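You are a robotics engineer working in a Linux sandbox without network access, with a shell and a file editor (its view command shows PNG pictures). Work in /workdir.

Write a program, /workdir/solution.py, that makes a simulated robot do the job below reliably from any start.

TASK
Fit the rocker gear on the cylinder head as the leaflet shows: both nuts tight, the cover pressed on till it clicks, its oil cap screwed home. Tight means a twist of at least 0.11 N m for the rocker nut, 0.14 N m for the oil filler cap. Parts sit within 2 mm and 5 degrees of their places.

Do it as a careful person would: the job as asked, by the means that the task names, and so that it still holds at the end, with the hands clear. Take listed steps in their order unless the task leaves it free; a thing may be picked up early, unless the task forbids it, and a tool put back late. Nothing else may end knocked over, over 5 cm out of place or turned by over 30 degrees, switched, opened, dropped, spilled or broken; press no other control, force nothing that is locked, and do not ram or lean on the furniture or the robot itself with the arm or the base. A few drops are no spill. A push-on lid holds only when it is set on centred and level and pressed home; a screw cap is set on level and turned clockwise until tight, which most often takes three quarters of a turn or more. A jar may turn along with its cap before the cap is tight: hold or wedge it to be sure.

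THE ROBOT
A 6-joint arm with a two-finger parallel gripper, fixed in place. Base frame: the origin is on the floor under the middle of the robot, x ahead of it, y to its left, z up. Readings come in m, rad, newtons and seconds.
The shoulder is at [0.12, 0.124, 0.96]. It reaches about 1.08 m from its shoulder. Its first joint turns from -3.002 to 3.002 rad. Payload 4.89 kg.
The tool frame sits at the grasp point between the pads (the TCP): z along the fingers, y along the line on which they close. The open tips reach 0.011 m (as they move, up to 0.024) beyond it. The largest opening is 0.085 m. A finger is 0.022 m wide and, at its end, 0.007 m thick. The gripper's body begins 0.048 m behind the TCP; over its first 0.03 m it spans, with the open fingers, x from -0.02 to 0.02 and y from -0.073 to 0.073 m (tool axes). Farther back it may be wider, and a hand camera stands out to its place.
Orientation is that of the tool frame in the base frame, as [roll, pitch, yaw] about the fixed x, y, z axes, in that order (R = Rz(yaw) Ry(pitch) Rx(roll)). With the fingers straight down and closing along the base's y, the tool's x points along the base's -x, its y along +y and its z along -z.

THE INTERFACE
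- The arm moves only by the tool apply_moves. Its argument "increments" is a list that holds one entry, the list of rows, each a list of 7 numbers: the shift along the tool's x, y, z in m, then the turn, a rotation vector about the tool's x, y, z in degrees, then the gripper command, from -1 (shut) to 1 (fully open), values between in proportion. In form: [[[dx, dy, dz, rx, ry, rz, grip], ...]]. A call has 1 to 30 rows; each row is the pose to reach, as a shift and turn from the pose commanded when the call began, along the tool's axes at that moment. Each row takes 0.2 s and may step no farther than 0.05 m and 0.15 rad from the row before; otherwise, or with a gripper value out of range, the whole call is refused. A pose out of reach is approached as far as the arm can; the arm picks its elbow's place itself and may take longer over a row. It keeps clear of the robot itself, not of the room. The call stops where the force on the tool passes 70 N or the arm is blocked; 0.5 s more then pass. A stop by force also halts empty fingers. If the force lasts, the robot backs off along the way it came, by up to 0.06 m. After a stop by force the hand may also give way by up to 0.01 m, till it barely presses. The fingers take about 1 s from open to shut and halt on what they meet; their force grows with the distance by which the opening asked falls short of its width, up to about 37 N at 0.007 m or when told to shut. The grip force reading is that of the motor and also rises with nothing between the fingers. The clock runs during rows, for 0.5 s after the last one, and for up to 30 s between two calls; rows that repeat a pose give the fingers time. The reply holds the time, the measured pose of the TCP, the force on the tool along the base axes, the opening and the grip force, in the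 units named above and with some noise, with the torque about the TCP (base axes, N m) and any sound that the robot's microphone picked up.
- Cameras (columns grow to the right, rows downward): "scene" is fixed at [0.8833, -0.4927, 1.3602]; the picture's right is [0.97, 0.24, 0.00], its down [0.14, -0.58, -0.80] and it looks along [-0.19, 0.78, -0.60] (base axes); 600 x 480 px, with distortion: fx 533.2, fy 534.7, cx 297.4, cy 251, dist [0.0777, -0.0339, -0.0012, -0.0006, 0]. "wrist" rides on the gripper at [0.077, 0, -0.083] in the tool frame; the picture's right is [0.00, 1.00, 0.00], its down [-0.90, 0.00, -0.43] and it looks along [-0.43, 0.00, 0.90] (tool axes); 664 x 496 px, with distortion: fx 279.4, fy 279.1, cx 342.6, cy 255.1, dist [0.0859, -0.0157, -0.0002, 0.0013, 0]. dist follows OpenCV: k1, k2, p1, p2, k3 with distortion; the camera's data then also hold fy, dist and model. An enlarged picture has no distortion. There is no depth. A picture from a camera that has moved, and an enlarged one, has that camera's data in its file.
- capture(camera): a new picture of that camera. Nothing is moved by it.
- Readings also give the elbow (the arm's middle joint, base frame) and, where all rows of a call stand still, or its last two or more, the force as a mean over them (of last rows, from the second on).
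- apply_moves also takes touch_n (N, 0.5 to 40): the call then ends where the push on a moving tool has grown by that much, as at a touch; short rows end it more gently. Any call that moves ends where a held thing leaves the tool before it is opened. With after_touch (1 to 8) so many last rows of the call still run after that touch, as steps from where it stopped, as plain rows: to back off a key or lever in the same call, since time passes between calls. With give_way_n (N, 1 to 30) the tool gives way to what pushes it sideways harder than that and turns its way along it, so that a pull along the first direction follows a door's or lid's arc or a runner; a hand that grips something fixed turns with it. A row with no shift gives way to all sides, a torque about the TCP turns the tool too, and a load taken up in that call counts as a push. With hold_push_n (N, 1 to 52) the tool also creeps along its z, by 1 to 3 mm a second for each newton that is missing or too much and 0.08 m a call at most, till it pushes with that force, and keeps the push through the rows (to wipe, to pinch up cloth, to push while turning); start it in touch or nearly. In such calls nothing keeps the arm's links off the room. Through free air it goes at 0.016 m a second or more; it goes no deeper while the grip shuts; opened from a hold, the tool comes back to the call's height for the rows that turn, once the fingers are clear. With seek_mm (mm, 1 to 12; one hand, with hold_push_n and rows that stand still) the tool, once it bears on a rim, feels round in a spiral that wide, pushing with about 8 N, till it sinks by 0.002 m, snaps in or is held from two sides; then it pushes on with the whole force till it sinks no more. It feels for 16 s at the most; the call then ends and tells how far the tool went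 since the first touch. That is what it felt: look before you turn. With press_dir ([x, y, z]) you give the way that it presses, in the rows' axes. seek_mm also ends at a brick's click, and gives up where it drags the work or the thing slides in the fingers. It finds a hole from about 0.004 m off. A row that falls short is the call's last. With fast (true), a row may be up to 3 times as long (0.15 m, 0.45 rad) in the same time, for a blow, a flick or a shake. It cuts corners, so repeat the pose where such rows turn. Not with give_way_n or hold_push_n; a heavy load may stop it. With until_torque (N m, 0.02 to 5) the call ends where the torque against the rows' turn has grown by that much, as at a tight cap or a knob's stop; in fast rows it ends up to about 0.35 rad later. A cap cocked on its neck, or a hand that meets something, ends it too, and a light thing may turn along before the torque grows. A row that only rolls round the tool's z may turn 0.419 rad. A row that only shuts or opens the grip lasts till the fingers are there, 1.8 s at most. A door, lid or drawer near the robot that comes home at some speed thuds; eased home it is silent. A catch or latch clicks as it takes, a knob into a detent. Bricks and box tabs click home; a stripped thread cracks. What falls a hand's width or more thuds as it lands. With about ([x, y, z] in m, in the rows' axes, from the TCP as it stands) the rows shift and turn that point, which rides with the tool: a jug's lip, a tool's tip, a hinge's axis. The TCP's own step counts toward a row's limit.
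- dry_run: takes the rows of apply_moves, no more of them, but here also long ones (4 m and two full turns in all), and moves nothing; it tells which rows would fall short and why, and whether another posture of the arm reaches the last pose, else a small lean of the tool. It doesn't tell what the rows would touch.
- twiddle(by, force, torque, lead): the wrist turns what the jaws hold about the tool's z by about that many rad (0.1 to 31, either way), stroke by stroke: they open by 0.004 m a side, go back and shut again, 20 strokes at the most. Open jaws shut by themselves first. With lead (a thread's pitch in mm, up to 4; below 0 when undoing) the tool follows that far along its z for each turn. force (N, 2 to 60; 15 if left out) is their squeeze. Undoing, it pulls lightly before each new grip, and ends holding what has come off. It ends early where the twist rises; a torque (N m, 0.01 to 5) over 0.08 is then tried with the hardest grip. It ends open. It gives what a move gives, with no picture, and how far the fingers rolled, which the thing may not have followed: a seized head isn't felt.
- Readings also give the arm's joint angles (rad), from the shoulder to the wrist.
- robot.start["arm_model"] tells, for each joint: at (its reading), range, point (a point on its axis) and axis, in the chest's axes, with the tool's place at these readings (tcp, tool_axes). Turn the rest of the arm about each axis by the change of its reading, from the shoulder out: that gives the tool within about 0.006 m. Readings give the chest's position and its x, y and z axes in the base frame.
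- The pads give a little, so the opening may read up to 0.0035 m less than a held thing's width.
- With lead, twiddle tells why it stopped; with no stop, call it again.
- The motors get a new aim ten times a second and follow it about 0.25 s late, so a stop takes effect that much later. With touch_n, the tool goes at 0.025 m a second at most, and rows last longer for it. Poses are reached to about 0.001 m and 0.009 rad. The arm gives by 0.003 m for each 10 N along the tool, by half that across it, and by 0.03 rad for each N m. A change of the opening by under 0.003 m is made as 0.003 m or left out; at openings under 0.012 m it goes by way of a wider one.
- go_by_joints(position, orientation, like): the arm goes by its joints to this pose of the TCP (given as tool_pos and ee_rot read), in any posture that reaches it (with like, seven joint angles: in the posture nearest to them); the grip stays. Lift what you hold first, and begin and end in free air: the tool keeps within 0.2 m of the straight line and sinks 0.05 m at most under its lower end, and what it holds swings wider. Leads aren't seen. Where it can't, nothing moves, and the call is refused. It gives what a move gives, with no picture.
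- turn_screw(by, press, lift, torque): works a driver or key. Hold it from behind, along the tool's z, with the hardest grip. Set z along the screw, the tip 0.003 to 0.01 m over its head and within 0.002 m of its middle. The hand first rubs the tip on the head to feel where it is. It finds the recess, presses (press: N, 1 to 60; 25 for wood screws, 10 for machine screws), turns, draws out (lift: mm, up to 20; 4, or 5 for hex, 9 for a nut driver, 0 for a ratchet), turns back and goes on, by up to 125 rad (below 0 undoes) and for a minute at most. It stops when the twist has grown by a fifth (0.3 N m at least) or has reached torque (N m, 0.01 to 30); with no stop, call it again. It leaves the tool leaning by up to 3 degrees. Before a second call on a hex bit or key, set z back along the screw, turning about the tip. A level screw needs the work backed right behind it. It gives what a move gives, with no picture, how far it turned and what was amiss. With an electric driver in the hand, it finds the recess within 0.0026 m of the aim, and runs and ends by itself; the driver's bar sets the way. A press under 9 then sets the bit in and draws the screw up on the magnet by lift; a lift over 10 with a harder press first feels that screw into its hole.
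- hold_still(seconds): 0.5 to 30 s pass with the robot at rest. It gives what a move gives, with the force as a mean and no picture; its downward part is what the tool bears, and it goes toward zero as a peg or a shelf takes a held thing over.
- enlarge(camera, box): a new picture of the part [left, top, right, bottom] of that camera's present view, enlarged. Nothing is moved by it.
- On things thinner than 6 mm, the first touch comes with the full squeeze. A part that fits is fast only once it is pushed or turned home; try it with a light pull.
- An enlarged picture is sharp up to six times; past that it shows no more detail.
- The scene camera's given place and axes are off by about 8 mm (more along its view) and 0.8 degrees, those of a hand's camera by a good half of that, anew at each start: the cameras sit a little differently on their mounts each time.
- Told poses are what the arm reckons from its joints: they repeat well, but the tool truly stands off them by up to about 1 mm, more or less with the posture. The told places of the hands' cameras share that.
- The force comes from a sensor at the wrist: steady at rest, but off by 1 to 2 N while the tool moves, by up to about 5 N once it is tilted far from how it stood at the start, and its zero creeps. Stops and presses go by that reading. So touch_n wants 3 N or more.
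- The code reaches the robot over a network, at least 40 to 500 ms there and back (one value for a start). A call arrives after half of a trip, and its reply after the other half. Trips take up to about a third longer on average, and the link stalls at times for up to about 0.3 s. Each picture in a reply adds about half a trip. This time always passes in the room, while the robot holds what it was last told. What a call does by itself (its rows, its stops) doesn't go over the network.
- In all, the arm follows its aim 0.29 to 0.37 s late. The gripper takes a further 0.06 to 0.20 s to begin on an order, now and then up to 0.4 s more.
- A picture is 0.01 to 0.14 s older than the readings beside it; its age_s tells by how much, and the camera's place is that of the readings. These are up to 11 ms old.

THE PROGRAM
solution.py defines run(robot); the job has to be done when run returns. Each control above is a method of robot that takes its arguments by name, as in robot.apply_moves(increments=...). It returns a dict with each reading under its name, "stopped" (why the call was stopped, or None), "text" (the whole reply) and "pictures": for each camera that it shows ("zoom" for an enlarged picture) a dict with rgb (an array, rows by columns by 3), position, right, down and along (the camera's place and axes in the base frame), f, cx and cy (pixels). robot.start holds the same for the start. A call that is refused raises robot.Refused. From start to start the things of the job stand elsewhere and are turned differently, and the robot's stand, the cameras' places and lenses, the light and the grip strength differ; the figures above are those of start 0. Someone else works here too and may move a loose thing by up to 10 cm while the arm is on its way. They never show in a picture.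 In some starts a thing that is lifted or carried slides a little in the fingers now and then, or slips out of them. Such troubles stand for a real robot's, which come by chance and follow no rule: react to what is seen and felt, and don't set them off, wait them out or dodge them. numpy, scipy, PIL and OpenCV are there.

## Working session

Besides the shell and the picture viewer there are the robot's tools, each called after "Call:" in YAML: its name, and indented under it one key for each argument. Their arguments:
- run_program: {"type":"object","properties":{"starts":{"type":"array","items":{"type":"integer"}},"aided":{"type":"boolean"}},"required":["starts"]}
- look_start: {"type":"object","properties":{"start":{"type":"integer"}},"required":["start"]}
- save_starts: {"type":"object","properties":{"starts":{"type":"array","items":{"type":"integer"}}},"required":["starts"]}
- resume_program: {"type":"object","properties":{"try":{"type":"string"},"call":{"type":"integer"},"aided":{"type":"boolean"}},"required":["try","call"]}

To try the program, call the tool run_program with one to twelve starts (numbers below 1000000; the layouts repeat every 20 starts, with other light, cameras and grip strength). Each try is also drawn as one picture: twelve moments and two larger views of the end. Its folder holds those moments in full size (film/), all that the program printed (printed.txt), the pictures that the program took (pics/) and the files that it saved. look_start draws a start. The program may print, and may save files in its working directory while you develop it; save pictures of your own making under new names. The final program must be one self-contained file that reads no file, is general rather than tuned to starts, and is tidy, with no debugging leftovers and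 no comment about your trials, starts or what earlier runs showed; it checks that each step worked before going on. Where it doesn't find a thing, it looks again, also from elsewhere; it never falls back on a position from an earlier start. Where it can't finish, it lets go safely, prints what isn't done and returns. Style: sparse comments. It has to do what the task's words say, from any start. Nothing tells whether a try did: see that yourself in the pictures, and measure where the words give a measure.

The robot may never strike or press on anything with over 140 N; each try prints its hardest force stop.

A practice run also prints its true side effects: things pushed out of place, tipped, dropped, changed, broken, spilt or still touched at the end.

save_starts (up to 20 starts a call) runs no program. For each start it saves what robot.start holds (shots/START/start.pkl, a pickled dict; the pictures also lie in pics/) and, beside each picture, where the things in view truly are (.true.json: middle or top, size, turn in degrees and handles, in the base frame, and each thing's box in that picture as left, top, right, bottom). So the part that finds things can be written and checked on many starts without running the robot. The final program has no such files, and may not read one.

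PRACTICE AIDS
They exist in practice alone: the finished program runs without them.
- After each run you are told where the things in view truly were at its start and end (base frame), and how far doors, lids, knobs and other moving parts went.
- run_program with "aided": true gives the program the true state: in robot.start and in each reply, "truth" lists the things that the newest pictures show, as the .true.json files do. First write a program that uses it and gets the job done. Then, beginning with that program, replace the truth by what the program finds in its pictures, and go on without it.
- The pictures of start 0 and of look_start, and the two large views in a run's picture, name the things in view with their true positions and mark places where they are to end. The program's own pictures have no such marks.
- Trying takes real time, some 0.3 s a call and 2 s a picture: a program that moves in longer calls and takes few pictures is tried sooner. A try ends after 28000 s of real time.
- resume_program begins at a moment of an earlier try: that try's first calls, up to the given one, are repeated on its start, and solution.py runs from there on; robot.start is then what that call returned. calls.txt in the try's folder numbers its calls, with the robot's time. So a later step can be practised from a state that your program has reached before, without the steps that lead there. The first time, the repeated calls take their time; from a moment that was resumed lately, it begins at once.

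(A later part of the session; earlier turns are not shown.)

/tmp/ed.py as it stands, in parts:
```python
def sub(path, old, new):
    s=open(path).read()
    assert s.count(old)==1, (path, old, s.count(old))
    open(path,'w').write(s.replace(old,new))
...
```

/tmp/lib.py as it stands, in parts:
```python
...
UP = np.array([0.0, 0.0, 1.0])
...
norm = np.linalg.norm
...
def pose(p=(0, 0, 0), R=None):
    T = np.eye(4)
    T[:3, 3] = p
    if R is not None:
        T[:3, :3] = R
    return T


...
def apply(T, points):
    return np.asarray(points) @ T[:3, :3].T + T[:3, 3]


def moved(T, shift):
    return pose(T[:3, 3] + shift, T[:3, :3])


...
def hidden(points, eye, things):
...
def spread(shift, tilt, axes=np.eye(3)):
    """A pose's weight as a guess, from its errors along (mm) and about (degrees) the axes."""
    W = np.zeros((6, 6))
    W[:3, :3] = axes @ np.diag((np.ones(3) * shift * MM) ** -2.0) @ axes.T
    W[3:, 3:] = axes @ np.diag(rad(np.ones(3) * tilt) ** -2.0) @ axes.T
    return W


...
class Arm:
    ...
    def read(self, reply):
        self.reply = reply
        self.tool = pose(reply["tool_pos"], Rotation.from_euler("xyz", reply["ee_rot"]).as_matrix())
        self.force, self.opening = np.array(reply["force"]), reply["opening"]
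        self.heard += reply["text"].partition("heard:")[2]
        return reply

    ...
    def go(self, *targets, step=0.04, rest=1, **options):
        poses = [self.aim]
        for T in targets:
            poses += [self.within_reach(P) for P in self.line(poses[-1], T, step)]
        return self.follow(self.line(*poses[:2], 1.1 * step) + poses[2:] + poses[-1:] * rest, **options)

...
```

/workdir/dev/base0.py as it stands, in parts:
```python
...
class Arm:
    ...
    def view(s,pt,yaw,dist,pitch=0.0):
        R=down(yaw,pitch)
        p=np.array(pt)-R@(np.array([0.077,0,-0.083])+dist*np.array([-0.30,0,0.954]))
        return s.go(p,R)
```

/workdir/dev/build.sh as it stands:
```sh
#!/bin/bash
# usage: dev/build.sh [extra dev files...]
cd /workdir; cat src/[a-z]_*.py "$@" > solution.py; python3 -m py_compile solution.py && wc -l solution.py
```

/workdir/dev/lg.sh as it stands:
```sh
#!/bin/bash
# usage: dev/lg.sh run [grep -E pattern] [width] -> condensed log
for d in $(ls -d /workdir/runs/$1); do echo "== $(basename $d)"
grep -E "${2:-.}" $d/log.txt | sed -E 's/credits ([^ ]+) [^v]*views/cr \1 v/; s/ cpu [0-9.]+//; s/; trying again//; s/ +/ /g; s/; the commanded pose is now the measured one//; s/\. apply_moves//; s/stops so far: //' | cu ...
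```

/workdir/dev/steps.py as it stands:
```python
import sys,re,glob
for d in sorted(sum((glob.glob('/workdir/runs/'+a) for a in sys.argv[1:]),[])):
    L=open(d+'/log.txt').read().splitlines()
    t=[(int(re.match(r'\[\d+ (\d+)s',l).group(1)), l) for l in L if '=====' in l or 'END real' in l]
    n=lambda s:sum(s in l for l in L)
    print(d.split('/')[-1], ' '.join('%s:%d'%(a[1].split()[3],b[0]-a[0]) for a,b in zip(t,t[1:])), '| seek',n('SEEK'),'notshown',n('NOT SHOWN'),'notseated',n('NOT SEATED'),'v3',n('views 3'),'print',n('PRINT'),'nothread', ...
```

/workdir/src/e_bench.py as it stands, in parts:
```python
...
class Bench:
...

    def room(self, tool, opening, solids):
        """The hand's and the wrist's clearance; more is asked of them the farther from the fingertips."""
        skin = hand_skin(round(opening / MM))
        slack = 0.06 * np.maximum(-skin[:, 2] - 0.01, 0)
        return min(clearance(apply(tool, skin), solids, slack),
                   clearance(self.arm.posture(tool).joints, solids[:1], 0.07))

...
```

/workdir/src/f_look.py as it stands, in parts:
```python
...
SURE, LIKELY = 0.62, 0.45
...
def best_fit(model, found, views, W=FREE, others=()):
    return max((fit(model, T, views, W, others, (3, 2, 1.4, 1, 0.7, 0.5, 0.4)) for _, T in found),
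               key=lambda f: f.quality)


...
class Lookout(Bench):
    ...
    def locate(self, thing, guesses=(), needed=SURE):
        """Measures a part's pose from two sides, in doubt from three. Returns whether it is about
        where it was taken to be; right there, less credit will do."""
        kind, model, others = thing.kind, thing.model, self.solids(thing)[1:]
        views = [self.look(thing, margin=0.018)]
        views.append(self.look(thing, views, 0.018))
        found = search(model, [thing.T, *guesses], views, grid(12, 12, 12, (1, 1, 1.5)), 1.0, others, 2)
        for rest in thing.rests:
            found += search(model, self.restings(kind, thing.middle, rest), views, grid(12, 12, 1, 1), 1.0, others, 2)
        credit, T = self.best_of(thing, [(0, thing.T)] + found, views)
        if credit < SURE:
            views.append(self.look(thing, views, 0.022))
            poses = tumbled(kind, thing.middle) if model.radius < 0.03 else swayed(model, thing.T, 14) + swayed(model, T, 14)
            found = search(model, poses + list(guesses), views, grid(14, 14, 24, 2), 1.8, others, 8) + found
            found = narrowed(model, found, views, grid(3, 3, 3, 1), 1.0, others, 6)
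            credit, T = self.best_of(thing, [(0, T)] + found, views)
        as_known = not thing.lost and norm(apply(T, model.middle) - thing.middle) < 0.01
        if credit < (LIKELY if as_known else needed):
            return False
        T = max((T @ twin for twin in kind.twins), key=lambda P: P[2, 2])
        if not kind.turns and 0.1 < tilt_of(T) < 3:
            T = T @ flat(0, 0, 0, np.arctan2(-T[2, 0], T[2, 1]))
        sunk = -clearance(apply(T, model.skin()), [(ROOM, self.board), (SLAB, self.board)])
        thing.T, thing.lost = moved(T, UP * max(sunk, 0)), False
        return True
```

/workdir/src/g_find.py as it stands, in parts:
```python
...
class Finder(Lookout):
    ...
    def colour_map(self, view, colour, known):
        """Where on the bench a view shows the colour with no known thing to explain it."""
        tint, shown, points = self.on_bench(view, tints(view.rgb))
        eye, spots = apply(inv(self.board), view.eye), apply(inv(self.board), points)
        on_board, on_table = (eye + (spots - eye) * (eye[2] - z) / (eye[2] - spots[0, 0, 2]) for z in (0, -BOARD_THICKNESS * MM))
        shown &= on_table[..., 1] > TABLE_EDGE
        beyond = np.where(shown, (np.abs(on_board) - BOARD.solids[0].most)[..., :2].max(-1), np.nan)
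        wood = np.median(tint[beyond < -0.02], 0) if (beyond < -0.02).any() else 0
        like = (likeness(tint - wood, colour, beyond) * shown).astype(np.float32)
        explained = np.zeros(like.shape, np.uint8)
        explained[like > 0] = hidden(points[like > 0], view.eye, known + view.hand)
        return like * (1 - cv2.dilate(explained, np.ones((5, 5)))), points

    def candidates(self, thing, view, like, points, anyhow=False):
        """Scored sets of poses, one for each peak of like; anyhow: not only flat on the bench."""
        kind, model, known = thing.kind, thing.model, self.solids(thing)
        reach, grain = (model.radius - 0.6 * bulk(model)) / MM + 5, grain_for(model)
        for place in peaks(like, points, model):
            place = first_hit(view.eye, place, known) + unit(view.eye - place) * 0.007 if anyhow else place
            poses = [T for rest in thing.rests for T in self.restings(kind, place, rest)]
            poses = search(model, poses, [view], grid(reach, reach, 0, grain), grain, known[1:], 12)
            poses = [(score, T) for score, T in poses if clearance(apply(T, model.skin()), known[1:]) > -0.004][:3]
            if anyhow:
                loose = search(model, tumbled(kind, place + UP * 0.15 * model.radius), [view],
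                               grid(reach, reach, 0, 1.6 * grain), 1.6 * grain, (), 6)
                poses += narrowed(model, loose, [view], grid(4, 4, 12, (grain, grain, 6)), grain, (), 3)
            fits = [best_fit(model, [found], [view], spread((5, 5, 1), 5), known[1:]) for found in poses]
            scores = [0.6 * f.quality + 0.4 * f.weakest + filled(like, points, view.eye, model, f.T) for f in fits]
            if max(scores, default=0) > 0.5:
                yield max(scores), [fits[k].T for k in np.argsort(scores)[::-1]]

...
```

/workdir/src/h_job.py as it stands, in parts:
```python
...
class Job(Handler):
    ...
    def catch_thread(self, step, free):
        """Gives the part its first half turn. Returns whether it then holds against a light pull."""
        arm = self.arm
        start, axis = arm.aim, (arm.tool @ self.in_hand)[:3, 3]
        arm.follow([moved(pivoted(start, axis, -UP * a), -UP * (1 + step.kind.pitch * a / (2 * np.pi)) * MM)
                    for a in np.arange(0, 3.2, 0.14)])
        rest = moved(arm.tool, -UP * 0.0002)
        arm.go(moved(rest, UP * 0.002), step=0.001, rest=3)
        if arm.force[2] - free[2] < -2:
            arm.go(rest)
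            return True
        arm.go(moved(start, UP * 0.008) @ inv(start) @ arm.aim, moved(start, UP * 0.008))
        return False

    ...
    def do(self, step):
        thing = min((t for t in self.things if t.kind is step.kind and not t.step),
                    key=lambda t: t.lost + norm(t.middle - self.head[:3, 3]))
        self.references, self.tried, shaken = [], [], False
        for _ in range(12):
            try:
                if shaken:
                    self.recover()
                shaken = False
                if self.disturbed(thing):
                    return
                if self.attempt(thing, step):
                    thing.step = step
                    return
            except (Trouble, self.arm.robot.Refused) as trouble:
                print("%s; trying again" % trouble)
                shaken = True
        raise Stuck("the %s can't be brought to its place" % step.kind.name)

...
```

```bash
cd /workdir && grep "by_colour rocker nut" runs/032_start116/log.txt | cut -c1-200; python3 dev/steps.py '032*' | cut -c1-220; grep -h "PRINT\|NOT S\|False q\|SEEK" runs/032_*/log.txt | grep -v "no way" | sed -E 's/credits ([^ ]+) [^v]*views/cr \1 v/; s/ cpu [0-9.]+//; s/; trying again//; s/ +/ /g' | cut -c1-150 | grep -v "left the fingers\|SEEK.*True"
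```

```text
[23 58s] by_colour rocker nut 1.67 1.65 0.77 0.65 (226.90 -187.30 -12.10 | 0.7 2.0 124.7) true-est [ 1.8 -0.2 -0.4] yaw 107.0 tilt 0 cpu 8.0
[23 58s] by_colour rocker nut 1.68 1.65 0.77 0.65 (226.91 -187.30 -12.12 | 0.7 1.9 124.5) true-est [ 1.8 -0.2 -0.4] yaw 107.0 tilt 0 cpu 8.3
032_start102 0:96 1:72 2:72 3:90 4:64 5:66 6:68 7:280 8:227 9:70 10:81 11:130 | seek 0 notshown 0 notseated 0 v3 0 print 0 nothread 0 crash 0
032_start103 0:111 1:77 2:64 3:67 4:63 5:61 6:73 7:222 8:227 9:65 10:81 11:126 | seek 0 notshown 0 notseated 0 v3 1 print 0 nothread 0 crash 0
032_start104 0:165 1:61 2:61 3:56 4:59 5:55 6:59 7:219 8:466 9:58 10:71 11:119 | seek 4 notshown 0 notseated 0 v3 0 print 4 nothread 0 crash 0
032_start105 0:87 1:73 2:63 3:54 4:61 5:59 6:57 7:220 8:213 9:59 10:75 11:190 | seek 1 notshown 1 notseated 0 v3 1 print 1 nothread 0 crash 0
032_start106 0:91 1:64 2:64 3:61 4:61 5:58 6:62 7:220 8:217 9:63 10:73 11:184 | seek 0 notshown 0 notseated 0 v3 1 print 0 nothread 0 crash 0
032_start107 0:89 1:64 2:71 3:56 4:65 5:55 6:56 7:227 8:416 9:54 10:72 11:113 | seek 1 notshown 2 notseated 0 v3 1 print 1 nothread 0 crash 0
032_start108 0:90 1:68 2:130 3:65 4:64 5:61 6:61 7:225 8:605 9:62 10:76 11:123 | seek 5 notshown 1 notseated 0 v3 1 print 5 nothread 0 crash 0
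032_start109 0:86 1:63 2:186 3:104 4:64 5:53 6:56 7:213 8:208 9:58 10:70 11:116 | seek 1 notshown 0 notseated 0 v3 2 print 1 nothread 0 crash 0
032_start110 0:96 1:72 2:73 3:72 4:78 5:65 6:68 7:374 8:277 9:69 10:80 11:129 | seek 1 notshown 0 notseated 0 v3 0 print 1 nothread 1 crash 0
032_start115 0:88 1:199 2:64 3:57 4:65 5:59 6:55 7:219 8:389 9:57 10:70 11:121 | seek 3 notshown 0 notseated 0 v3 1 print 3 nothread 0 crash 0
032_start116 0:90 1:65 2:67 3:62 4:102 5:56 6:58 7:1160 | seek 0 notshown 0 notseated 0 v3 6 print 13 nothread 0 crash 0
032_start95 0:87 1:63 2:64 3:55 4:60 5:57 6:58 7:224 8:215 9:60 10:73 11:120 | seek 0 notshown 0 notseated 0 v3 0 print 0 nothread 0 crash 0
[377 1099s] NOT SHOWN oil cap 0.13/323 [-1.21 -1.57 0.2 -0.01 0.56 -0.25] true-est [-65.5 -1.2 -1.3] yaw 121.0 tilt 0
[377 1099s] PRINT the oil cap has moved
[390 1127s] locate oil cap False q 0.11/0.03 cr 0.05@0 v 3 at [-252.9 139.5 9.3] yaw 4.4 tilt 0.0 true-est [-87.9 0.9 -1.4] yaw 121.0 tilt 0
[237 520s] NOT SHOWN rocker nut 0.23/111 [ 1.1 0.27 0.25 0.57 -0.96 0.99] true-est [ 0.4 0.3 -1.8] yaw -3.0 tilt 90
[304 812s] NOT SHOWN rocker nut 0.00/303 [ 0.68 -1.58 0.37 0.12 -0.01 -0.01] true-est [ 60.3 -30. 0.1] yaw -4.0 tilt 90
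[304 812s] PRINT the rocker nut has moved
[316 839s] locate rocker nut False q 0.00/0.00 cr 0.00@0 v 3 at [ 279.1 -125.6 11. ] yaw -0.2 tilt 0.0 true-est [ 59.5 -36.3 -2.3] yaw -4.0 tilt 90
[341 966s] NOT SHOWN rocker nut 0.00/249 [-1.4 0. 0. 0. 0. 0. ] true-est [-71.5 10.7 0.1] yaw -89.0 tilt 91
[341 966s] PRINT the rocker nut has moved
[353 994s] locate rocker nut False q 0.07/0.00 cr 0.01@90 v 3 at [351.4 11.1 9.9] yaw -179.8 tilt 90.0 true-est [-94.2 -0.5 -1.2] yaw -91.0 tilt 90
[84 227s] locate pushrod False q 0.11/0.04 cr 0.06@0 v 3 at [-245. -104.8 41.5] yaw -133.6 tilt 0.0 true-est [39.1 38.8 -1.3] yaw -135.0 tilt 0
[420 1686s] PRINT Stopped: the rocker nut can't be brought to its place. Not fitted: rocker nut, rocker nut, gasket, rocker cover, oil cap.
```

```bash
cd /workdir && dev/lg.sh '032_start109' '=====|locate|plan \(|PRINT|SEEK|SEATED|picked|by_' 190 | awk -F'[][ ]' '$2>=50 && $2<=135'; dev/lg.sh '032_start110' '' 190 | awk -F'[][ ]' '$2>=250 && $2<=320' | grep -v "by_\|close_in"
```

```text
[51 137s] SEATED guide plate views 1 q 0.79/0.78 n 466 off [ 0.58 -0.03 0.01 0.29 -0.12 0.12] true-est [-0.4 0.2 -0. ] yaw -48.0 tilt 0
[51 137s] ===== 1 pushrod
[60 156s] locate pushrod True q 0.89/0.88 cr 0.89@0 v 2 at [-244.6 -105. 40.1] yaw -43.5 tilt 0.0 true-est [-0.3 0.1 0.3] yaw -45.0 tilt 0
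[60 156s] plan (0.00 0.00 92.22 | 90.0 -155.9 -0.0) w 7.0 spare 8 lean 0/0 roll -0.03/-0.82 stretch 0.519
[67 171s] picked o 6.80 g 43 in hand (-0.08 0.00 92.30 | 90.0 -155.9 -0.0)
[80 200s] SEATED pushrod views 1 q 0.89/0.89 n 107 off [-0.17 0.28 0.87 0.24 -0.61 0. ] true-est [-0.8 0.5 -0.5] yaw -20.0 tilt 0
[80 200s] ===== 2 pushrod
[89 218s] locate pushrod True q 0.88/0.87 cr 0.87@0 v 2 at [-299.5 -105.1 40. ] yaw -8.7 tilt 0.0 true-est [-0.4 0.3 0.4] yaw -45.0 tilt 0
[89 218s] plan (0.00 0.00 92.22 | 46.6 -173.9 -0.0) w 7.0 spare 8 lean 0/0 roll -0.02/-0.77 stretch 0.504
[96 234s] picked o 6.80 g 42 in hand (-0.43 0.00 91.96 | 46.6 -173.9 -0.0)
[97 238s] PRINT the part left the fingers
[106 252s] by_guess pushrod [] []
[106 252s] by_change pushrod 1.55 1.50 0.65 (-64.17 -60.02 3.47 | 77.2 -52.6 -53.6) true-est [0.1 0.1 4.2] yaw -99.0 tilt 84
[106 252s] by_change pushrod 1.42 1.28 (-91.18 -66.52 -24.60 | -3.3 -52.8 51.8) true-est [16.2 -9.5 7.9] yaw -99.0 tilt 84
[112 275s] locate pushrod True q 0.81/0.71 cr 0.76@84 v 3 at [-100.6 -74. 7.4] yaw 69.3 tilt 83.9 true-est [-0.9 0.2 1. ] yaw -99.0 tilt 84
[112 275s] SEEK pushrod True
[114 283s] plan (-0.00 -23.82 77.08 | -94.2 94.2 49.0) w 7.0 spare 8 lean 41/55 roll -2.53/0.70 stretch 0.475
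[123 310s] picked o 6.80 g 42 in hand (50.29 -0.00 61.94 | 94.2 -94.2 -49.0)
[256 654s] locate rocker nut True q 0.89/0.84 cr 0.86@0 v 2 at [ 179.3 -120. 9.8] yaw 59.9 tilt 0.0 true-est [-0.1 -0.2 -0.7] yaw -120.0 tilt 0
[256 654s] plan (0.00 0.00 34.19 | 90.0 155.9 0.0) w 16.0 spare 8 lean 0/0 roll -0.06/0.09 stretch 0.788
[263 676s] picked o 15.90 g 38 in hand (0.36 0.00 34.06 | 90.0 155.9 0.0)
[265 684s] sight NUT q [0.83 0.84 0.85 0.83 0.84] n 176 moved(tool) [ 0.21 -0.14 0.06 0.59 -0.14 -0.48] true-est [-0.1 -0.5 0.1] yaw 24.0 tilt 2
[267 687s] sight NUT q [0.85 0.86 0.86 0.85 0.86 0.75] n 176 moved(tool) [-0.01 -0.14 0.01 0.49 0.02 -0.02] head [-0.1 -0.03 0.01 0. ] true-est [-0. -0.3 0.2] yaw 24.0 tilt 2
[272 694s]  {'touch_n': 4} F [0.3 0.2 0.3] Mz 0.030 o 15.9 g 38 stopped in row 5: TOUCH
[272 696s] lower to 4.8 -> 8.21 True xy off [0.14 0.3 ]
[273 696s]  {} F [-0.1 -0.6 3.1] Mz 0.020 o 15.9 g 38 
[275 704s]  {} F [ -3.5 -0.2 -19.1] Mz 0.000 o 15.9 g 38 
[275 710s] catch_thread False height 10.51
[276 710s]  {'touch_n': 6} F [ -2. 0.3 -14.7] Mz 0.000 o 15.9 g 38 
[277 712s] sight SLID NUT q [0.21 0.89 0.89 0.89 0.89 0.77] n 175 moved(tool) [-0.05 -0.08 5.79 -0.13 0.03 0.47] head [-0.23 0.14 0.03 0.01] true-est [ 0.2 -0.6 -0. ] yaw 24.0 tilt 0
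[278 712s]  {'touch_n': 4} F [-3.3 -0.6 -5.5] Mz 0.000 o 15.9 g 38 stopped in row 3: TOUCH
[279 716s] lower to 4.8 -> 7.58 False xy off [0.28 0.44]
[281 722s]  {} F [ 2.9 1. -3.9] Mz 0.000 o 15.9 g 38 
[282 724s]  {} F [-0.5 0.8 1.1] Mz 0.030 o 7.2 g 0 stopped in row 24: the held thing left the tool
[282 730s] PRINT the part left the fingers
[295 781s] locate rocker nut True q 0.83/0.82 cr 0.83@0 v 2 at [-44.4 -24. 123.1] yaw 177.7 tilt 0.0 true-est [ 0. -0.4 -0.1] yaw -2.0 tilt 0
[295 781s] SEEK rocker nut True
[301 794s] . twiddle {'by': 31.0, 'force': 20, 'torque': 0.18, 'lead': 1.25} F [ 0. -0.2 -0.4] Mz 0.020 o 24.8 g 0 fingers rolled: 15.882 | strokes: 6
[302 856s] . twiddle {'by': 31.0, 'force': 20, 'torque': 0.18, 'lead': 1.25} F [0.3 0.7 1.2] Mz 0.010 o 25.2 g 0 fingers rolled: 15.708 | strokes: 6
[303 919s] . twiddle {'by': 31.0, 'force': 20, 'torque': 0.18, 'lead': 1.25} F [-0.5 -0.2 0.7] Mz 0.000 o 25.2 g 0 fingers rolled: 5.306 | strokes: 4 | stopped: the twist at the wrist rose t
[303 956s] tight at height 1.93
[305 958s] SEATED rocker nut views 1 q 0.92/0.91 n 268 off [-0.89 0.03 0.26 -0.08 0.02 -0. ] true-est [ 0.2 -0.6 0.3] yaw 4.0 tilt 0
[305 958s] CHECKPOINT 8 MB 309
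[305 958s] ===== 8 rocker nut
[314 978s] locate rocker nut True q 0.90/0.89 cr 0.89@0 v 2 at [186.9 86. 9.6] yaw 33.4 tilt 0.0 true-est [-0.2 -0.5 -0.5] yaw 93.0 tilt 0
[314 978s] plan: none;
[314 978s] plan (-3.33 0.00 30.89 | 0.0 170.0 -0.0) w 16.0 spare 8 lean 10/10 roll -0.50/-0.06 stretch 0.952
```

```bash
cd /workdir && grep -h -B1 "catch_thread" runs/0{19,26,32}_*/log.txt | grep -v "^--" | paste - - | sed -E 's/.*F \[ *([^ ]+) +([^ ]+) +([^] ]+) *\].* o ([0-9.]+).*catch_thread (\w+) height ([0-9.]+).*/\4 \3 \5 \6/' | awk '{k=($1<20)?"nut":"cap"; a[k]=a[k]" "$2($3=="True"?"":"F")} END{for(k in a) print k, a[k]}' | cut -c1-900; grep -n "F \[.*\] Mz" runs/032_start110/log.txt | sed -n '1,3p' | cut -c1-100; grep -c "catch_thread False" runs/0{14,19,26,32}_*/log.txt | grep -v ":0"; sed -n 270,277p runs/032_start110/calls.txt
```

```text
cap  -6.1 -5.9 -3.5 -6.1 -2.8 -2.6 -2.8 -5.7 1329s]F -4.1 -3.8 -2.9 -4.8 -2.6 -6.6 -4.7 -3.1 -6.9 -5.3 -5.9 -2.8 -5.5 -2.9 -4.5 -3.8 -3.1 -5.4 -5.
nut  -5.3 -5.7 -2.7 -5.8 -5.7 -3. -5.6 -4.5 -5.9 -3.6 3.3 -5. -3.4 4.1 -5.6 -5.5 -5.7 -3.9 -5.6 -3.2 -2.7 -5.5 -2.6 -2.6 -4.7 -5.5 3.5 -5.6 -5.5 -2.8 -4.1 -6. -5.8 -2.8 -5.9 -5.5 -6.6 -5.9 -4. -6.6 -6. -2.6 -5.8 -4.9 3.5 -3.1 -5.4 -2.9 3.4 -4.5 -4.9 -5. -5.6 -19.1F -4.1 -3.5 -3.4 -4.3 -5.2
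108:[247 632s]   . apply_moves {'touch_n': 3} F [-0.4  0.1  0.1] Mz 0.000 o 15.9 g 34 stopped in row
116:[272 694s]   . apply_moves {'touch_n': 4} F [0.3 0.2 0.3] Mz 0.030 o 15.9 g 38 stopped in row 5:
118:[273 696s]   . apply_moves {} F [-0.1 -0.6  3.1] Mz 0.020 o 15.9 g 38 
runs/026_start90/log.txt:1
runs/032_start110/log.txt:1
270 692.6 s apply_moves
271 694.3 s apply_moves
272 696.2 s apply_moves
273 701.8 s apply_moves
274 704.1 s apply_moves
275 710.3 s apply_moves
276 712.2 s apply_moves
277 712.6 s enlarge
```

```bash
cd /workdir && grep -B6 -A12 "catch_thread False" runs/026_start90/log.txt | sed -E 's/ +/ /g' | cut -c1-170
```

```text
[422 1307s] picked o 38.00 g 34 in hand (-0.35 0.00 27.85 | 0.0 180.0 0.0)
[424 1317s] sight SLID CAP q [0.58 0.74 0.76 0.50 0.74] n 254 moved(tool) [ 0.29 -0.02 0.99 -0.14 3. 0.08] true-est [1.1 0.5 0.9] yaw 67.0 tilt 2 cpu 0.3
[426 1320s] sight CAP q [0.76 0.76 0.78 0.76 0.67 0.65] n 251 moved(tool) [ 0.03 0.03 -0.04 -0.09 -0.03 0.05] head [ 0.54 0.35 0.01 -0.01] true-est [0.4 0.5 1.3] yaw 67.0
[430 1327s] close_in False off [0.07 0.03 0.06]
[431 1327s] . apply_moves {'touch_n': 4} F [0. 0.3 0.9] Mz 0.090 o 38.0 g 34 stopped in row 6: TOUCH
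[431 1329s] lower to 3.5 -> 5.66 True xy off [-0.36 0.38]
[434 1344s] catch_thread False height 12.56
[436 1345s] sight CAP q [0.73 0.77 0.76 0.50 0.77 0.63] n 251 moved(tool) [0.22 0.03 0.25 0.16 0.54 0.09] head [-0.07 -0.11 -0.01 0. ] true-est [-0.1 0.7 0.9] yaw 68.0 ti
[440 1352s] close_in False off [-0.12 -0.01 -0.18]
[441 1352s] . apply_moves {'touch_n': 4} F [ 0.7 -0.6 0.4] Mz 0.090 o 38.0 g 34 stopped in row 5: TOUCH
[441 1354s] lower to 3.5 -> 5.41 True xy off [-0.07 0. ]
[442 1354s] . apply_moves {} F [-1.1 0.6 3.4] Mz 0.090 o 38.0 g 34 
[443 1360s] . apply_moves {} F [-1.1 1. -4.1] Mz 0.090 o 38.0 g 33 
[444 1363s] catch_thread True height 4.01
[447 1366s] . twiddle {'by': 14.68086031720227, 'force': 20, 'torque': 0.22, 'lead': 3} F [ 0.4 0. -0.7] Mz 0.060 o 56.8 g 0 fingers rolled: 9.058 | strokes: 6 | stopped:
[447 1418s] tight at height 0.02
[449 1420s] SEATED oil cap views 1 q 0.76/0.70 n 323 off [ 0.03 -0.35 -0.52 -0.74 1.84 -0. ] true-est [0.5 1. 0.9] yaw 73.0 tilt 0
[450 1422s] END real 2293 cpu 158 MB 303
```

```bash
cd /workdir && cat > /tmp/e3.py <<'E'
exec(open('/tmp/ed.py').read())
p='src/h_job.py'
sub(p,'''        arm.go(moved(rest, UP * 0.002), step=0.001, rest=3)
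        if arm.force[2] - free[2] < -2:
            arm.go(rest)
            return True
''','''        for pull in (0.002, 0.0035):
            arm.go(moved(rest, UP * pull), step=0.001, rest=3)
            if arm.force[2] - free[2] < -2:
                arm.go(rest)
                return True
''')
p='src/g_find.py'
sub(p,'''        explained[like > 0] = hidden(points[like > 0], view.eye, known + view.hand)
''','''        seen = points[like > 0]
        explained[like > 0] = (hidden(seen, view.eye, known[:1] + view.hand)
                               | hidden(seen + 0.08 * (seen - view.eye), view.eye, known[1:]))
''')
sub(p,'''            fits = [best_fit(model, [found], [view], spread((5, 5, 1), 5), known[1:]) for found in poses]
''','''            fits = [best_fit(model, [found], [view], spread((5, 5, 1), 5), known[1:]) for found in poses]
            fits = [f for f in fits if not self.doubles(thing, f.T)]
''')
p='src/e_bench.py'
sub(p,'''    def room(self, tool, opening, solids):''','''    def doubles(self, thing, T):
        """The other parts of its kind that are taken to lie where the thing would with that pose."""
        return [t for t in self.things if t.kind is thing.kind and not (t is thing or t.lost)
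                and norm(t.middle - apply(T, thing.model.middle)) < 0.012]

    def room(self, tool, opening, solids):''')
p='src/f_look.py'
sub(p,'''        if credit < (LIKELY if as_known else needed):
            return False
''','''        doubles = self.doubles(thing, T)
        if credit < (LIKELY if as_known else needed) or any(other.step or thing.lost for other in doubles):
            return False
        for other in doubles:
            other.lost = True
''')
E
python3 /tmp/e3.py; cat /tmp/t7.py; ls runs/032_start116/*.pkl runs/011*/ | head -30
```

```text
import sys,re
exec(open('/workdir/dev/off.py').read())
say=lambda *a:None
for d in sorted(sum((glob.glob('/workdir/runs/'+a) for a in sys.argv[1:]),[])):
    run=d.split('/')[-1]
    if not os.path.exists(d+'/cp_0.pkl') or not os.path.exists(d+'/calls.txt'): continue
    job=offline_job(d+'/cp_0.pkl')
    calls=[int(l.split()[0]) for l in open(d+'/calls.txt') if l.split()[-1] in('enlarge','capture')]
    n=int(re.search(r'\[(\d+) \d+s\] board',open(d+'/log.txt').read()).group(1))
    views=[canned(job,run,c,85) for c in [c for c in calls if c<=n][-3:]]
    job.things=job.things[:6]
    tr=truth_things(int(run.split('start')[1])); out=[]
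    t0=time.process_time()
    for kind in LOOSE:
        thing=Thing(kind,job.board)
        c=sorted((f for v in views for f in job.by_colour(thing,v)),key=lambda f:-f[0])
        true=[np.array(t['centre']) for t in tr if TRUTH_NAMES.get(t['name']) is kind]
        err=lambda T:min(norm(apply(T,kind.model.middle)-p) for p in true)*1e3
        thing.T=c[0][1][0]; job.things.append(thing)
        false=max([s for s,p in c if err(p[0])>20],default=0)
        out.append('%s %.2f/%.2f%s'%(kind.name[-3:],c[0][0],false,' ERR%.0f'%err(thing.T) if err(thing.T)>6 else ''))
    print(run,' '.join(out),'%.0fs'%(time.process_time()-t0),flush=True)
runs/032_start116/cp_0.pkl
runs/032_start116/cp_1.pkl
runs/032_start116/cp_2.pkl
runs/032_start116/cp_3.pkl
runs/032_start116/cp_4.pkl
runs/032_start116/cp_5.pkl
runs/032_start116/cp_6.pkl
runs/032_start116/cp_7.pkl
runs/032_start116/d0149_loc.pkl
runs/032_start116/d0254_loc.pkl
runs/032_start116/d0262_loc.pkl
runs/032_start116/d0274_loc.pkl
runs/032_start116/d0402_loc.pkl
runs/032_start116/d0420_loc.pkl

runs/011_start20/:
calls.txt
film.png
log.txt
printed.txt
solution.py
survey.pkl

runs/011_start21/:
calls.txt
film.png
log.txt
printed.txt
solution.py
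survey.pkl
```

```bash
cd /workdir && dev/build.sh dev/hooks.py && cp -r src /tmp/src_033
```

```text
2299 solution.py
```

Call:
run_program:
  starts: [116,117,118,119,120,121,122,123,124,125,126,127]
  aided: true

```text
start 116: the program ran to its end; ended at 1184 s after 406 calls; force stops 0; side effects: none; picture: runs/033_start116/film.png
truly, at the start (base frame, m): small cylinder head middle [0.65, -0.547, 0.79], turned -8.0 degrees; pushrod guide plate middle [0.661, -0.329, 0.751], turned -135.0 degrees; pushrod middle [0.757, -0.233, 0.772], turned -135.0 degrees; rocker arm middle [0.395, -0.804, 0.739], turned -27.0 degrees; rocker pivot ball middle [0.499, -0.612, 0.745], turned -135.0 degrees; pushrod middle [0.718, -0.272, 0.772], turned -135.0 degrees; rocker arm middle [0.448, -0.505, 0.74], turned 5.0 degrees; rocker pivot ball middle [0.456, -0.654, 0.745], turned -135.0 degrees; cork cover gasket middle [0.81, -0.392, 0.743], turned -135.0 degrees; rocker nut middle [0.378, -0.749, 0.741], turned -25.0 degrees; rocker nut middle [0.327, -0.549, 0.729], turned 107.0 degrees; rocker cover middle [0.297, -0.703, 0.774], turned -56.0 degrees; oil filler cap middle [0.621, -0.262, 0.736], turned 174.0 degrees
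truly, at the end (base frame, m): small cylinder head middle [0.65, -0.547, 0.79], turned -8.0 degrees; cork cover gasket middle [0.651, -0.539, 0.793], turned 172.0 degrees; rocker cover middle [0.651, -0.538, 0.837], turned -8.0 degrees; oil filler cap middle [0.651, -0.538, 0.879], turned -57.0 degrees; cylinder head board middle [0.619, -0.52, 0.741], turned -135.0 degrees; cylinder head leaflet middle [0.797, -0.789, 0.853], turned -130.0 degrees

start 117: the program ran to its end; ended at 1188 s after 418 calls; force stops 0; side effects: none; picture: runs/033_start117/film.png
truly, at the start (base frame, m): small cylinder head middle [0.798, -0.283, 0.79], turned 96.0 degrees; pushrod guide plate middle [0.6, -0.065, 0.751], turned -90.0 degrees; pushrod middle [0.6, 0.07, 0.772], turned -90.0 degrees; rocker arm middle [0.534, -0.54, 0.738], turned -116.0 degrees; rocker pivot ball middle [0.685, -0.38, 0.745], turned -90.0 degrees; pushrod middle [0.6, 0.015, 0.772], turned -90.0 degrees; rocker arm middle [0.543, -0.436, 0.739], turned 63.0 degrees; rocker pivot ball middle [0.685, -0.44, 0.745], turned -90.0 degrees; cork cover gasket middle [0.75, -0.005, 0.743], turned -90.0 degrees; rocker nut middle [0.53, -0.607, 0.728], turned -29.0 degrees; rocker nut middle [0.763, -0.447, 0.741], turned -159.0 degrees; rocker cover middle [0.603, -0.336, 0.774], turned -179.0 degrees; oil filler cap middle [0.577, -0.182, 0.74], turned -68.0 degrees; cylinder head board middle [0.705, -0.23, 0.741], turned -90.0 degrees
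truly, at the end (base frame, m): small cylinder head middle [0.798, -0.283, 0.79], turned 96.0 degrees; cork cover gasket middle [0.79, -0.284, 0.793], turned -84.0 degrees; rocker cover middle [0.789, -0.284, 0.837], turned -84.0 degrees; oil filler cap middle [0.789, -0.284, 0.879], turned 67.0 degrees; cylinder head board middle [0.705, -0.23, 0.741], turned -90.0 degrees; cylinder head leaflet middle [1.015, -0.334, 0.853], turned -87.0 degrees

start 118: the program ran to its end; ended at 1128 s after 401 calls; force stops 0; side effects: none; picture: runs/033_start118/film.png
truly, at the start (base frame, m): small cylinder head middle [0.581, 0.11, 0.79], turned -51.0 degrees; pushrod guide plate middle [0.47, 0.237, 0.751], turned -45.0 degrees; pushrod middle [0.375, 0.332, 0.772], turned -45.0 degrees; rocker arm middle [0.776, 0.23, 0.74], turned 164.0 degrees; rocker pivot ball middle [0.753, 0.074, 0.745], turned -45.0 degrees; pushrod middle [0.414, 0.293, 0.772], turned -45.0 degrees; rocker arm middle [0.832, -0.133, 0.739], turned -153.0 degrees; rocker pivot ball middle [0.795, 0.032, 0.745], turned -45.0 degrees; cork cover gasket middle [0.534, 0.385, 0.743], turned -45.0 degrees; rocker nut middle [0.75, -0.071, 0.741], turned 106.0 degrees; rocker nut middle [0.747, 0.038, 0.741], turned 133.0 degrees; rocker cover middle [0.873, 0.103, 0.774], turned -45.0 degrees; oil filler cap middle [0.642, 0.393, 0.74], turned 123.0 degrees
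truly, at the end (base frame, m): small cylinder head middle [0.581, 0.11, 0.79], turned -51.0 degrees; cork cover gasket middle [0.588, 0.116, 0.793], turned -51.0 degrees; rocker cover middle [0.588, 0.116, 0.837], turned -52.0 degrees; oil filler cap middle [0.588, 0.116, 0.879], turned -129.0 degrees; cylinder head board middle [0.661, 0.194, 0.741], turned -45.0 degrees

start 119: the program ran to its end; ended at 1422 s after 456 calls; force stops 0; side effects: none; picture: runs/033_start119/film.png
truly, at the start (base frame, m): small cylinder head middle [0.686, 0.215, 0.79], turned -140.0 degrees; pushrod guide plate middle [0.47, 0.237, 0.751], turned -45.0 degrees; pushrod middle [0.375, 0.332, 0.772], turned -45.0 degrees; rocker arm middle [0.766, -0.054, 0.74], turned 30.0 degrees; rocker pivot ball middle [0.753, 0.074, 0.745], turned -45.0 degrees; pushrod middle [0.414, 0.293, 0.772], turned -45.0 degrees; rocker arm middle [0.535, 0.092, 0.739], turned -78.0 degrees; rocker pivot ball middle [0.795, 0.032, 0.745], turned -45.0 degrees; cork cover gasket middle [0.534, 0.385, 0.743], turned -45.0 degrees; rocker nut middle [0.918, -0.038, 0.741], turned -153.0 degrees; rocker nut middle [0.709, -0.011, 0.741], turned 72.0 degrees; rocker cover middle [0.873, 0.103, 0.774], turned -45.0 degrees; oil filler cap middle [0.424, 0.43, 0.74], turned -144.0 degrees; cylinder head board middle [0.661, 0.194, 0.741], turned -45.0 degrees
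truly, at the end (base frame, m): small cylinder head middle [0.686, 0.215, 0.79], turned -140.0 degrees; cork cover gasket middle [0.691, 0.208, 0.793], turned 40.0 degrees; rocker cover middle [0.692, 0.208, 0.837], turned 40.0 degrees; oil filler cap middle [0.692, 0.208, 0.879], turned 68.0 degrees; cylinder head board middle [0.661, 0.194, 0.741], turned -45.0 degrees; cylinder head leaflet middle [0.878, 0.432, 0.853], turned -53.0 degrees
the fingers missed the rocker nut; trying again
the part left the fingers; trying again

start 120: the program ran to its end; ended at 1208 s after 435 calls; force stops 0; side effects: none; picture: runs/033_start120/film.png
truly, at the start (base frame, m): small cylinder head middle [0.701, 0.305, 0.79], turned -45.0 degrees; pushrod guide plate middle [0.506, 0.343, 0.751], turned -45.0 degrees; pushrod middle [0.41, 0.438, 0.772], turned -45.0 degrees; rocker arm middle [0.875, -0.051, 0.736], turned 10.0 degrees; rocker pivot ball middle [0.788, 0.18, 0.745], turned -45.0 degrees; pushrod middle [0.449, 0.4, 0.772], turned -45.0 degrees; rocker arm middle [0.781, 0.395, 0.74], turned 53.0 degrees; rocker pivot ball middle [0.831, 0.138, 0.745], turned -45.0 degrees; cork cover gasket middle [0.569, 0.491, 0.743], turned -45.0 degrees; rocker nut middle [0.833, 0.182, 0.741], turned 59.0 degrees; rocker nut middle [0.957, 0.238, 0.741], turned 14.0 degrees; rocker cover middle [0.965, 0.108, 0.774], turned 27.0 degrees; oil filler cap middle [0.614, 0.2, 0.74], turned -159.0 degrees; cylinder head board middle [0.697, 0.301, 0.741], turned -45.0 degrees
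truly, at the end (base frame, m): small cylinder head middle [0.701, 0.305, 0.79], turned -45.0 degrees; cork cover gasket middle [0.707, 0.31, 0.793], turned -45.0 degrees; rocker cover middle [0.707, 0.311, 0.837], turned -45.0 degrees; oil filler cap middle [0.707, 0.311, 0.879], turned -9.0 degrees; cylinder head board middle [0.697, 0.3, 0.741], turned -45.0 degrees; cylinder head leaflet middle [0.889, 0.544, 0.853], turned -44.0 degrees
the fingers met something on the way to the rocker nut; trying again

start 121: the program ran to its end; ended at 1215 s after 441 calls; force stops 0; side effects: none; picture: runs/033_start121/film.png
truly, at the start (base frame, m): small cylinder head middle [0.644, -0.31, 0.79], turned -131.0 degrees; pushrod guide plate middle [0.5, -0.165, 0.751], turned -90.0 degrees; pushrod middle [0.5, -0.03, 0.772], turned -90.0 degrees; rocker arm middle [0.462, -0.516, 0.74], turned 124.0 degrees; rocker pivot ball middle [0.585, -0.48, 0.745], turned -90.0 degrees; pushrod middle [0.5, -0.085, 0.772], turned -90.0 degrees; rocker arm middle [0.477, -0.686, 0.739], turned 5.0 degrees; rocker pivot ball middle [0.585, -0.54, 0.745], turned -90.0 degrees; cork cover gasket middle [0.65, -0.105, 0.743], turned -90.0 degrees; rocker nut middle [0.445, -0.565, 0.741], turned 121.0 degrees; rocker nut middle [0.748, -0.503, 0.741], turned 141.0 degrees; rocker cover middle [0.671, -0.641, 0.774], turned -15.0 degrees; oil filler cap middle [0.427, -0.056, 0.737], turned 2.0 degrees; cylinder head board middle [0.605, -0.33, 0.741], turned -90.0 degrees
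truly, at the end (base frame, m): small cylinder head middle [0.644, -0.31, 0.79], turned -131.0 degrees; cork cover gasket middle [0.65, -0.316, 0.793], turned -131.0 degrees; rocker cover middle [0.651, -0.316, 0.837], turned 50.0 degrees; oil filler cap middle [0.651, -0.316, 0.879], turned 72.0 degrees; cylinder head board middle [0.605, -0.33, 0.741], turned -90.0 degrees; cylinder head leaflet middle [0.922, -0.362, 0.853], turned -96.0 degrees

start 122: the program ran to its end; ended at 1189 s after 431 calls; force stops 0; side effects: none; picture: runs/033_start122/film.png
truly, at the start (base frame, m): small cylinder head middle [0.645, 0.142, 0.79], turned -116.0 degrees; pushrod guide plate middle [0.506, 0.272, 0.751], turned -45.0 degrees; pushrod middle [0.41, 0.368, 0.772], turned -45.0 degrees; rocker arm middle [0.669, 0.343, 0.74], turned 4.0 degrees; rocker pivot ball middle [0.788, 0.11, 0.745], turned -45.0 degrees; pushrod middle [0.449, 0.329, 0.772], turned -45.0 degrees; rocker arm middle [0.83, -0.067, 0.74], turned -158.0 degrees; rocker pivot ball middle [0.831, 0.067, 0.745], turned -45.0 degrees; cork cover gasket middle [0.569, 0.421, 0.743], turned -45.0 degrees; rocker nut middle [0.943, 0.044, 0.741], turned 70.0 degrees; rocker nut middle [0.782, -0.128, 0.728], turned -47.0 degrees; rocker cover middle [0.909, 0.138, 0.774], turned -45.0 degrees; oil filler cap middle [0.812, 0.231, 0.74], turned -164.0 degrees
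truly, at the end (base frame, m): small cylinder head middle [0.645, 0.142, 0.79], turned -116.0 degrees; cork cover gasket middle [0.652, 0.138, 0.793], turned 64.0 degrees; rocker cover middle [0.653, 0.138, 0.837], turned -116.0 degrees; oil filler cap middle [0.653, 0.138, 0.879], turned -36.0 degrees; cylinder head board middle [0.697, 0.23, 0.741], turned -45.0 degrees

start 123: the program ran to its end; ended at 1472 s after 468 calls; force stops 0; side effects: none; picture: runs/033_start123/film.png
truly, at the start (base frame, m): small cylinder head middle [0.632, 0.178, 0.79], turned 130.0 degrees; pushrod guide plate middle [0.47, 0.166, 0.751], turned -45.0 degrees; pushrod middle [0.375, 0.262, 0.772], turned -45.0 degrees; rocker arm middle [0.83, 0.121, 0.74], turned -164.0 degrees; rocker pivot ball middle [0.753, 0.004, 0.745], turned -45.0 degrees; pushrod middle [0.414, 0.223, 0.772], turned -45.0 degrees; rocker arm middle [0.796, 0.042, 0.74], turned 47.0 degrees; rocker pivot ball middle [0.795, -0.039, 0.745], turned -45.0 degrees; cork cover gasket middle [0.534, 0.315, 0.743], turned -45.0 degrees; rocker nut middle [0.753, -0.18, 0.741], turned -21.0 degrees; rocker nut middle [0.74, 0.042, 0.741], turned 58.0 degrees; rocker cover middle [0.876, -0.214, 0.771], turned -163.0 degrees; oil filler cap middle [0.53, 0.035, 0.74], turned -56.0 degrees; cylinder head board middle [0.661, 0.124, 0.741], turned -45.0 degrees; cylinder head leaflet middle [0.915, 0.311, 0.853], turned -47.0 degrees
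truly, at the end (base frame, m): small cylinder head middle [0.632, 0.178, 0.79], turned 130.0 degrees; cork cover gasket middle [0.626, 0.173, 0.793], turned -50.0 degrees; rocker cover middle [0.625, 0.173, 0.837], turned -50.0 degrees; oil filler cap middle [0.625, 0.173, 0.879], turned 96.0 degrees; cylinder head board middle [0.661, 0.124, 0.741], turned -45.0 degrees; cylinder head leaflet middle [0.915, 0.311, 0.853], turned -47.0 degrees
the rocker arm has moved; trying again
the part left the fingers; trying again
the part left the fingers; trying again

start 124: the program ran to its end; ended at 1157 s after 408 calls; force stops 0; side effects: none; picture: runs/033_start124/film.png
truly, at the start (base frame, m): small cylinder head middle [0.726, 0.196, 0.79], turned 38.0 degrees; pushrod guide plate middle [0.506, 0.202, 0.751], turned -45.0 degrees; pushrod middle [0.41, 0.297, 0.772], turned -45.0 degrees; rocker arm middle [0.813, 0.09, 0.74], turned 149.0 degrees; rocker pivot ball middle [0.788, 0.039, 0.745], turned -45.0 degrees; pushrod middle [0.449, 0.258, 0.772], turned -45.0 degrees; rocker arm middle [0.816, -0.072, 0.74], turned -123.0 degrees; rocker pivot ball middle [0.831, -0.004, 0.745], turned -45.0 degrees; cork cover gasket middle [0.569, 0.35, 0.743], turned -45.0 degrees; rocker nut middle [0.759, -0.141, 0.741], turned 164.0 degrees; rocker nut middle [0.879, -0.158, 0.741], turned -76.0 degrees; rocker cover middle [0.986, -0.001, 0.774], turned -64.0 degrees; oil filler cap middle [0.639, -0.035, 0.737], turned -107.0 degrees
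truly, at the end (base frame, m): small cylinder head middle [0.726, 0.196, 0.79], turned 38.0 degrees; cork cover gasket middle [0.721, 0.202, 0.793], turned 38.0 degrees; rocker cover middle [0.721, 0.203, 0.837], turned -142.0 degrees; oil filler cap middle [0.721, 0.203, 0.879], turned 24.0 degrees; cylinder head board middle [0.697, 0.159, 0.741], turned -45.0 degrees; cylinder head leaflet middle [0.908, 0.406, 0.853], turned -38.0 degrees

start 125: the program ran to its end; ended at 1186 s after 400 calls; force stops 0; side effects: none; picture: runs/033_start125/film.png
truly, at the start (base frame, m): small cylinder head middle [0.78, 0.285, 0.79], turned 177.0 degrees; pushrod guide plate middle [0.576, 0.272, 0.751], turned -45.0 degrees; pushrod middle [0.481, 0.368, 0.772], turned -45.0 degrees; rocker arm middle [0.658, 0.176, 0.74], turned -120.0 degrees; rocker pivot ball middle [0.859, 0.11, 0.745], turned -45.0 degrees; pushrod middle [0.52, 0.329, 0.772], turned -45.0 degrees; rocker arm middle [0.881, -0.096, 0.74], turned 160.0 degrees; rocker pivot ball middle [0.902, 0.067, 0.745], turned -45.0 degrees; cork cover gasket middle [0.64, 0.421, 0.743], turned -45.0 degrees; rocker nut middle [0.634, 0.139, 0.741], turned -14.0 degrees; rocker nut middle [0.742, 0.035, 0.741], turned -73.0 degrees; rocker cover middle [1.043, 0.046, 0.774], turned -26.0 degrees; oil filler cap middle [0.675, 0.509, 0.74], turned 120.0 degrees
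truly, at the end (base frame, m): small cylinder head middle [0.78, 0.286, 0.79], turned 177.0 degrees; cork cover gasket middle [0.78, 0.277, 0.793], turned -3.0 degrees; rocker cover middle [0.78, 0.277, 0.837], turned -3.0 degrees; oil filler cap middle [0.78, 0.277, 0.879], turned -115.0 degrees; cylinder head board middle [0.767, 0.23, 0.741], turned -45.0 degrees; cylinder head leaflet middle [1.033, 0.422, 0.853], turned -55.0 degrees

start 126: the program ran to its end; ended at 1207 s after 416 calls; force stops 0; side effects: none; picture: runs/033_start126/film.png
truly, at the start (base frame, m): small cylinder head middle [0.74, 0.188, 0.79], turned 26.0 degrees; pushrod guide plate middle [0.506, 0.202, 0.751], turned -45.0 degrees; pushrod middle [0.41, 0.297, 0.772], turned -45.0 degrees; rocker arm middle [0.894, -0.121, 0.74], turned 36.0 degrees; rocker pivot ball middle [0.788, 0.039, 0.745], turned -45.0 degrees; pushrod middle [0.449, 0.258, 0.772], turned -45.0 degrees; rocker arm middle [0.761, -0.017, 0.74], turned 19.0 degrees; rocker pivot ball middle [0.831, -0.004, 0.745], turned -45.0 degrees; cork cover gasket middle [0.569, 0.35, 0.743], turned -45.0 degrees; rocker nut middle [0.928, -0.067, 0.741], turned -61.0 degrees; rocker nut middle [0.814, -0.155, 0.741], turned -31.0 degrees; rocker cover middle [0.931, 0.065, 0.774], turned -137.0 degrees; oil filler cap middle [0.324, 0.291, 0.737], turned 83.0 degrees; cylinder head board middle [0.697, 0.159, 0.741], turned -45.0 degrees
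truly, at the end (base frame, m): small cylinder head middle [0.74, 0.188, 0.79], turned 26.0 degrees; cork cover gasket middle [0.737, 0.195, 0.793], turned 26.0 degrees; rocker cover middle [0.736, 0.196, 0.837], turned -154.0 degrees; oil filler cap middle [0.736, 0.196, 0.879], turned 167.0 degrees; cylinder head board middle [0.697, 0.159, 0.741], turned -45.0 degrees; cylinder head leaflet middle [0.901, 0.363, 0.853], turned -45.0 degrees

start 127: the program ran to its end; ended at 1427 s after 468 calls; force stops 0; side effects: none; picture: runs/033_start127/film.png
truly, at the start (base frame, m): small cylinder head middle [0.386, -0.701, 0.79], turned -84.0 degrees; pushrod guide plate middle [0.585, -0.55, 0.751], turned -180.0 degrees; pushrod middle [0.72, -0.55, 0.772], turned -180.0 degrees; rocker arm middle [0.475, -0.54, 0.74], turned -102.0 degrees; rocker pivot ball middle [0.27, -0.635, 0.745], turned -180.0 degrees; pushrod middle [0.665, -0.55, 0.772], turned -180.0 degrees; rocker arm middle [0.083, -0.478, 0.736], turned -137.0 degrees; rocker pivot ball middle [0.21, -0.635, 0.745], turned -180.0 degrees; cork cover gasket middle [0.645, -0.7, 0.743], turned -180.0 degrees; rocker nut middle [0.191, -0.461, 0.728], turned -3.0 degrees; rocker nut middle [0.349, -0.547, 0.741], turned 147.0 degrees; rocker cover middle [0.058, -0.691, 0.774], turned 48.0 degrees; oil filler cap middle [0.352, -0.487, 0.74], turned 80.0 degrees
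truly, at the end (base frame, m): small cylinder head middle [0.386, -0.701, 0.79], turned -84.0 degrees; cork cover gasket middle [0.394, -0.7, 0.793], turned -84.0 degrees; rocker cover middle [0.395, -0.7, 0.837], turned 96.0 degrees; oil filler cap middle [0.395, -0.7, 0.879], turned -149.0 degrees; cylinder head board middle [0.42, -0.655, 0.741], turned -180.0 degrees; cylinder head leaflet middle [0.497, -0.97, 0.853], turned -176.0 degrees
the rocker arm has moved; trying again
```

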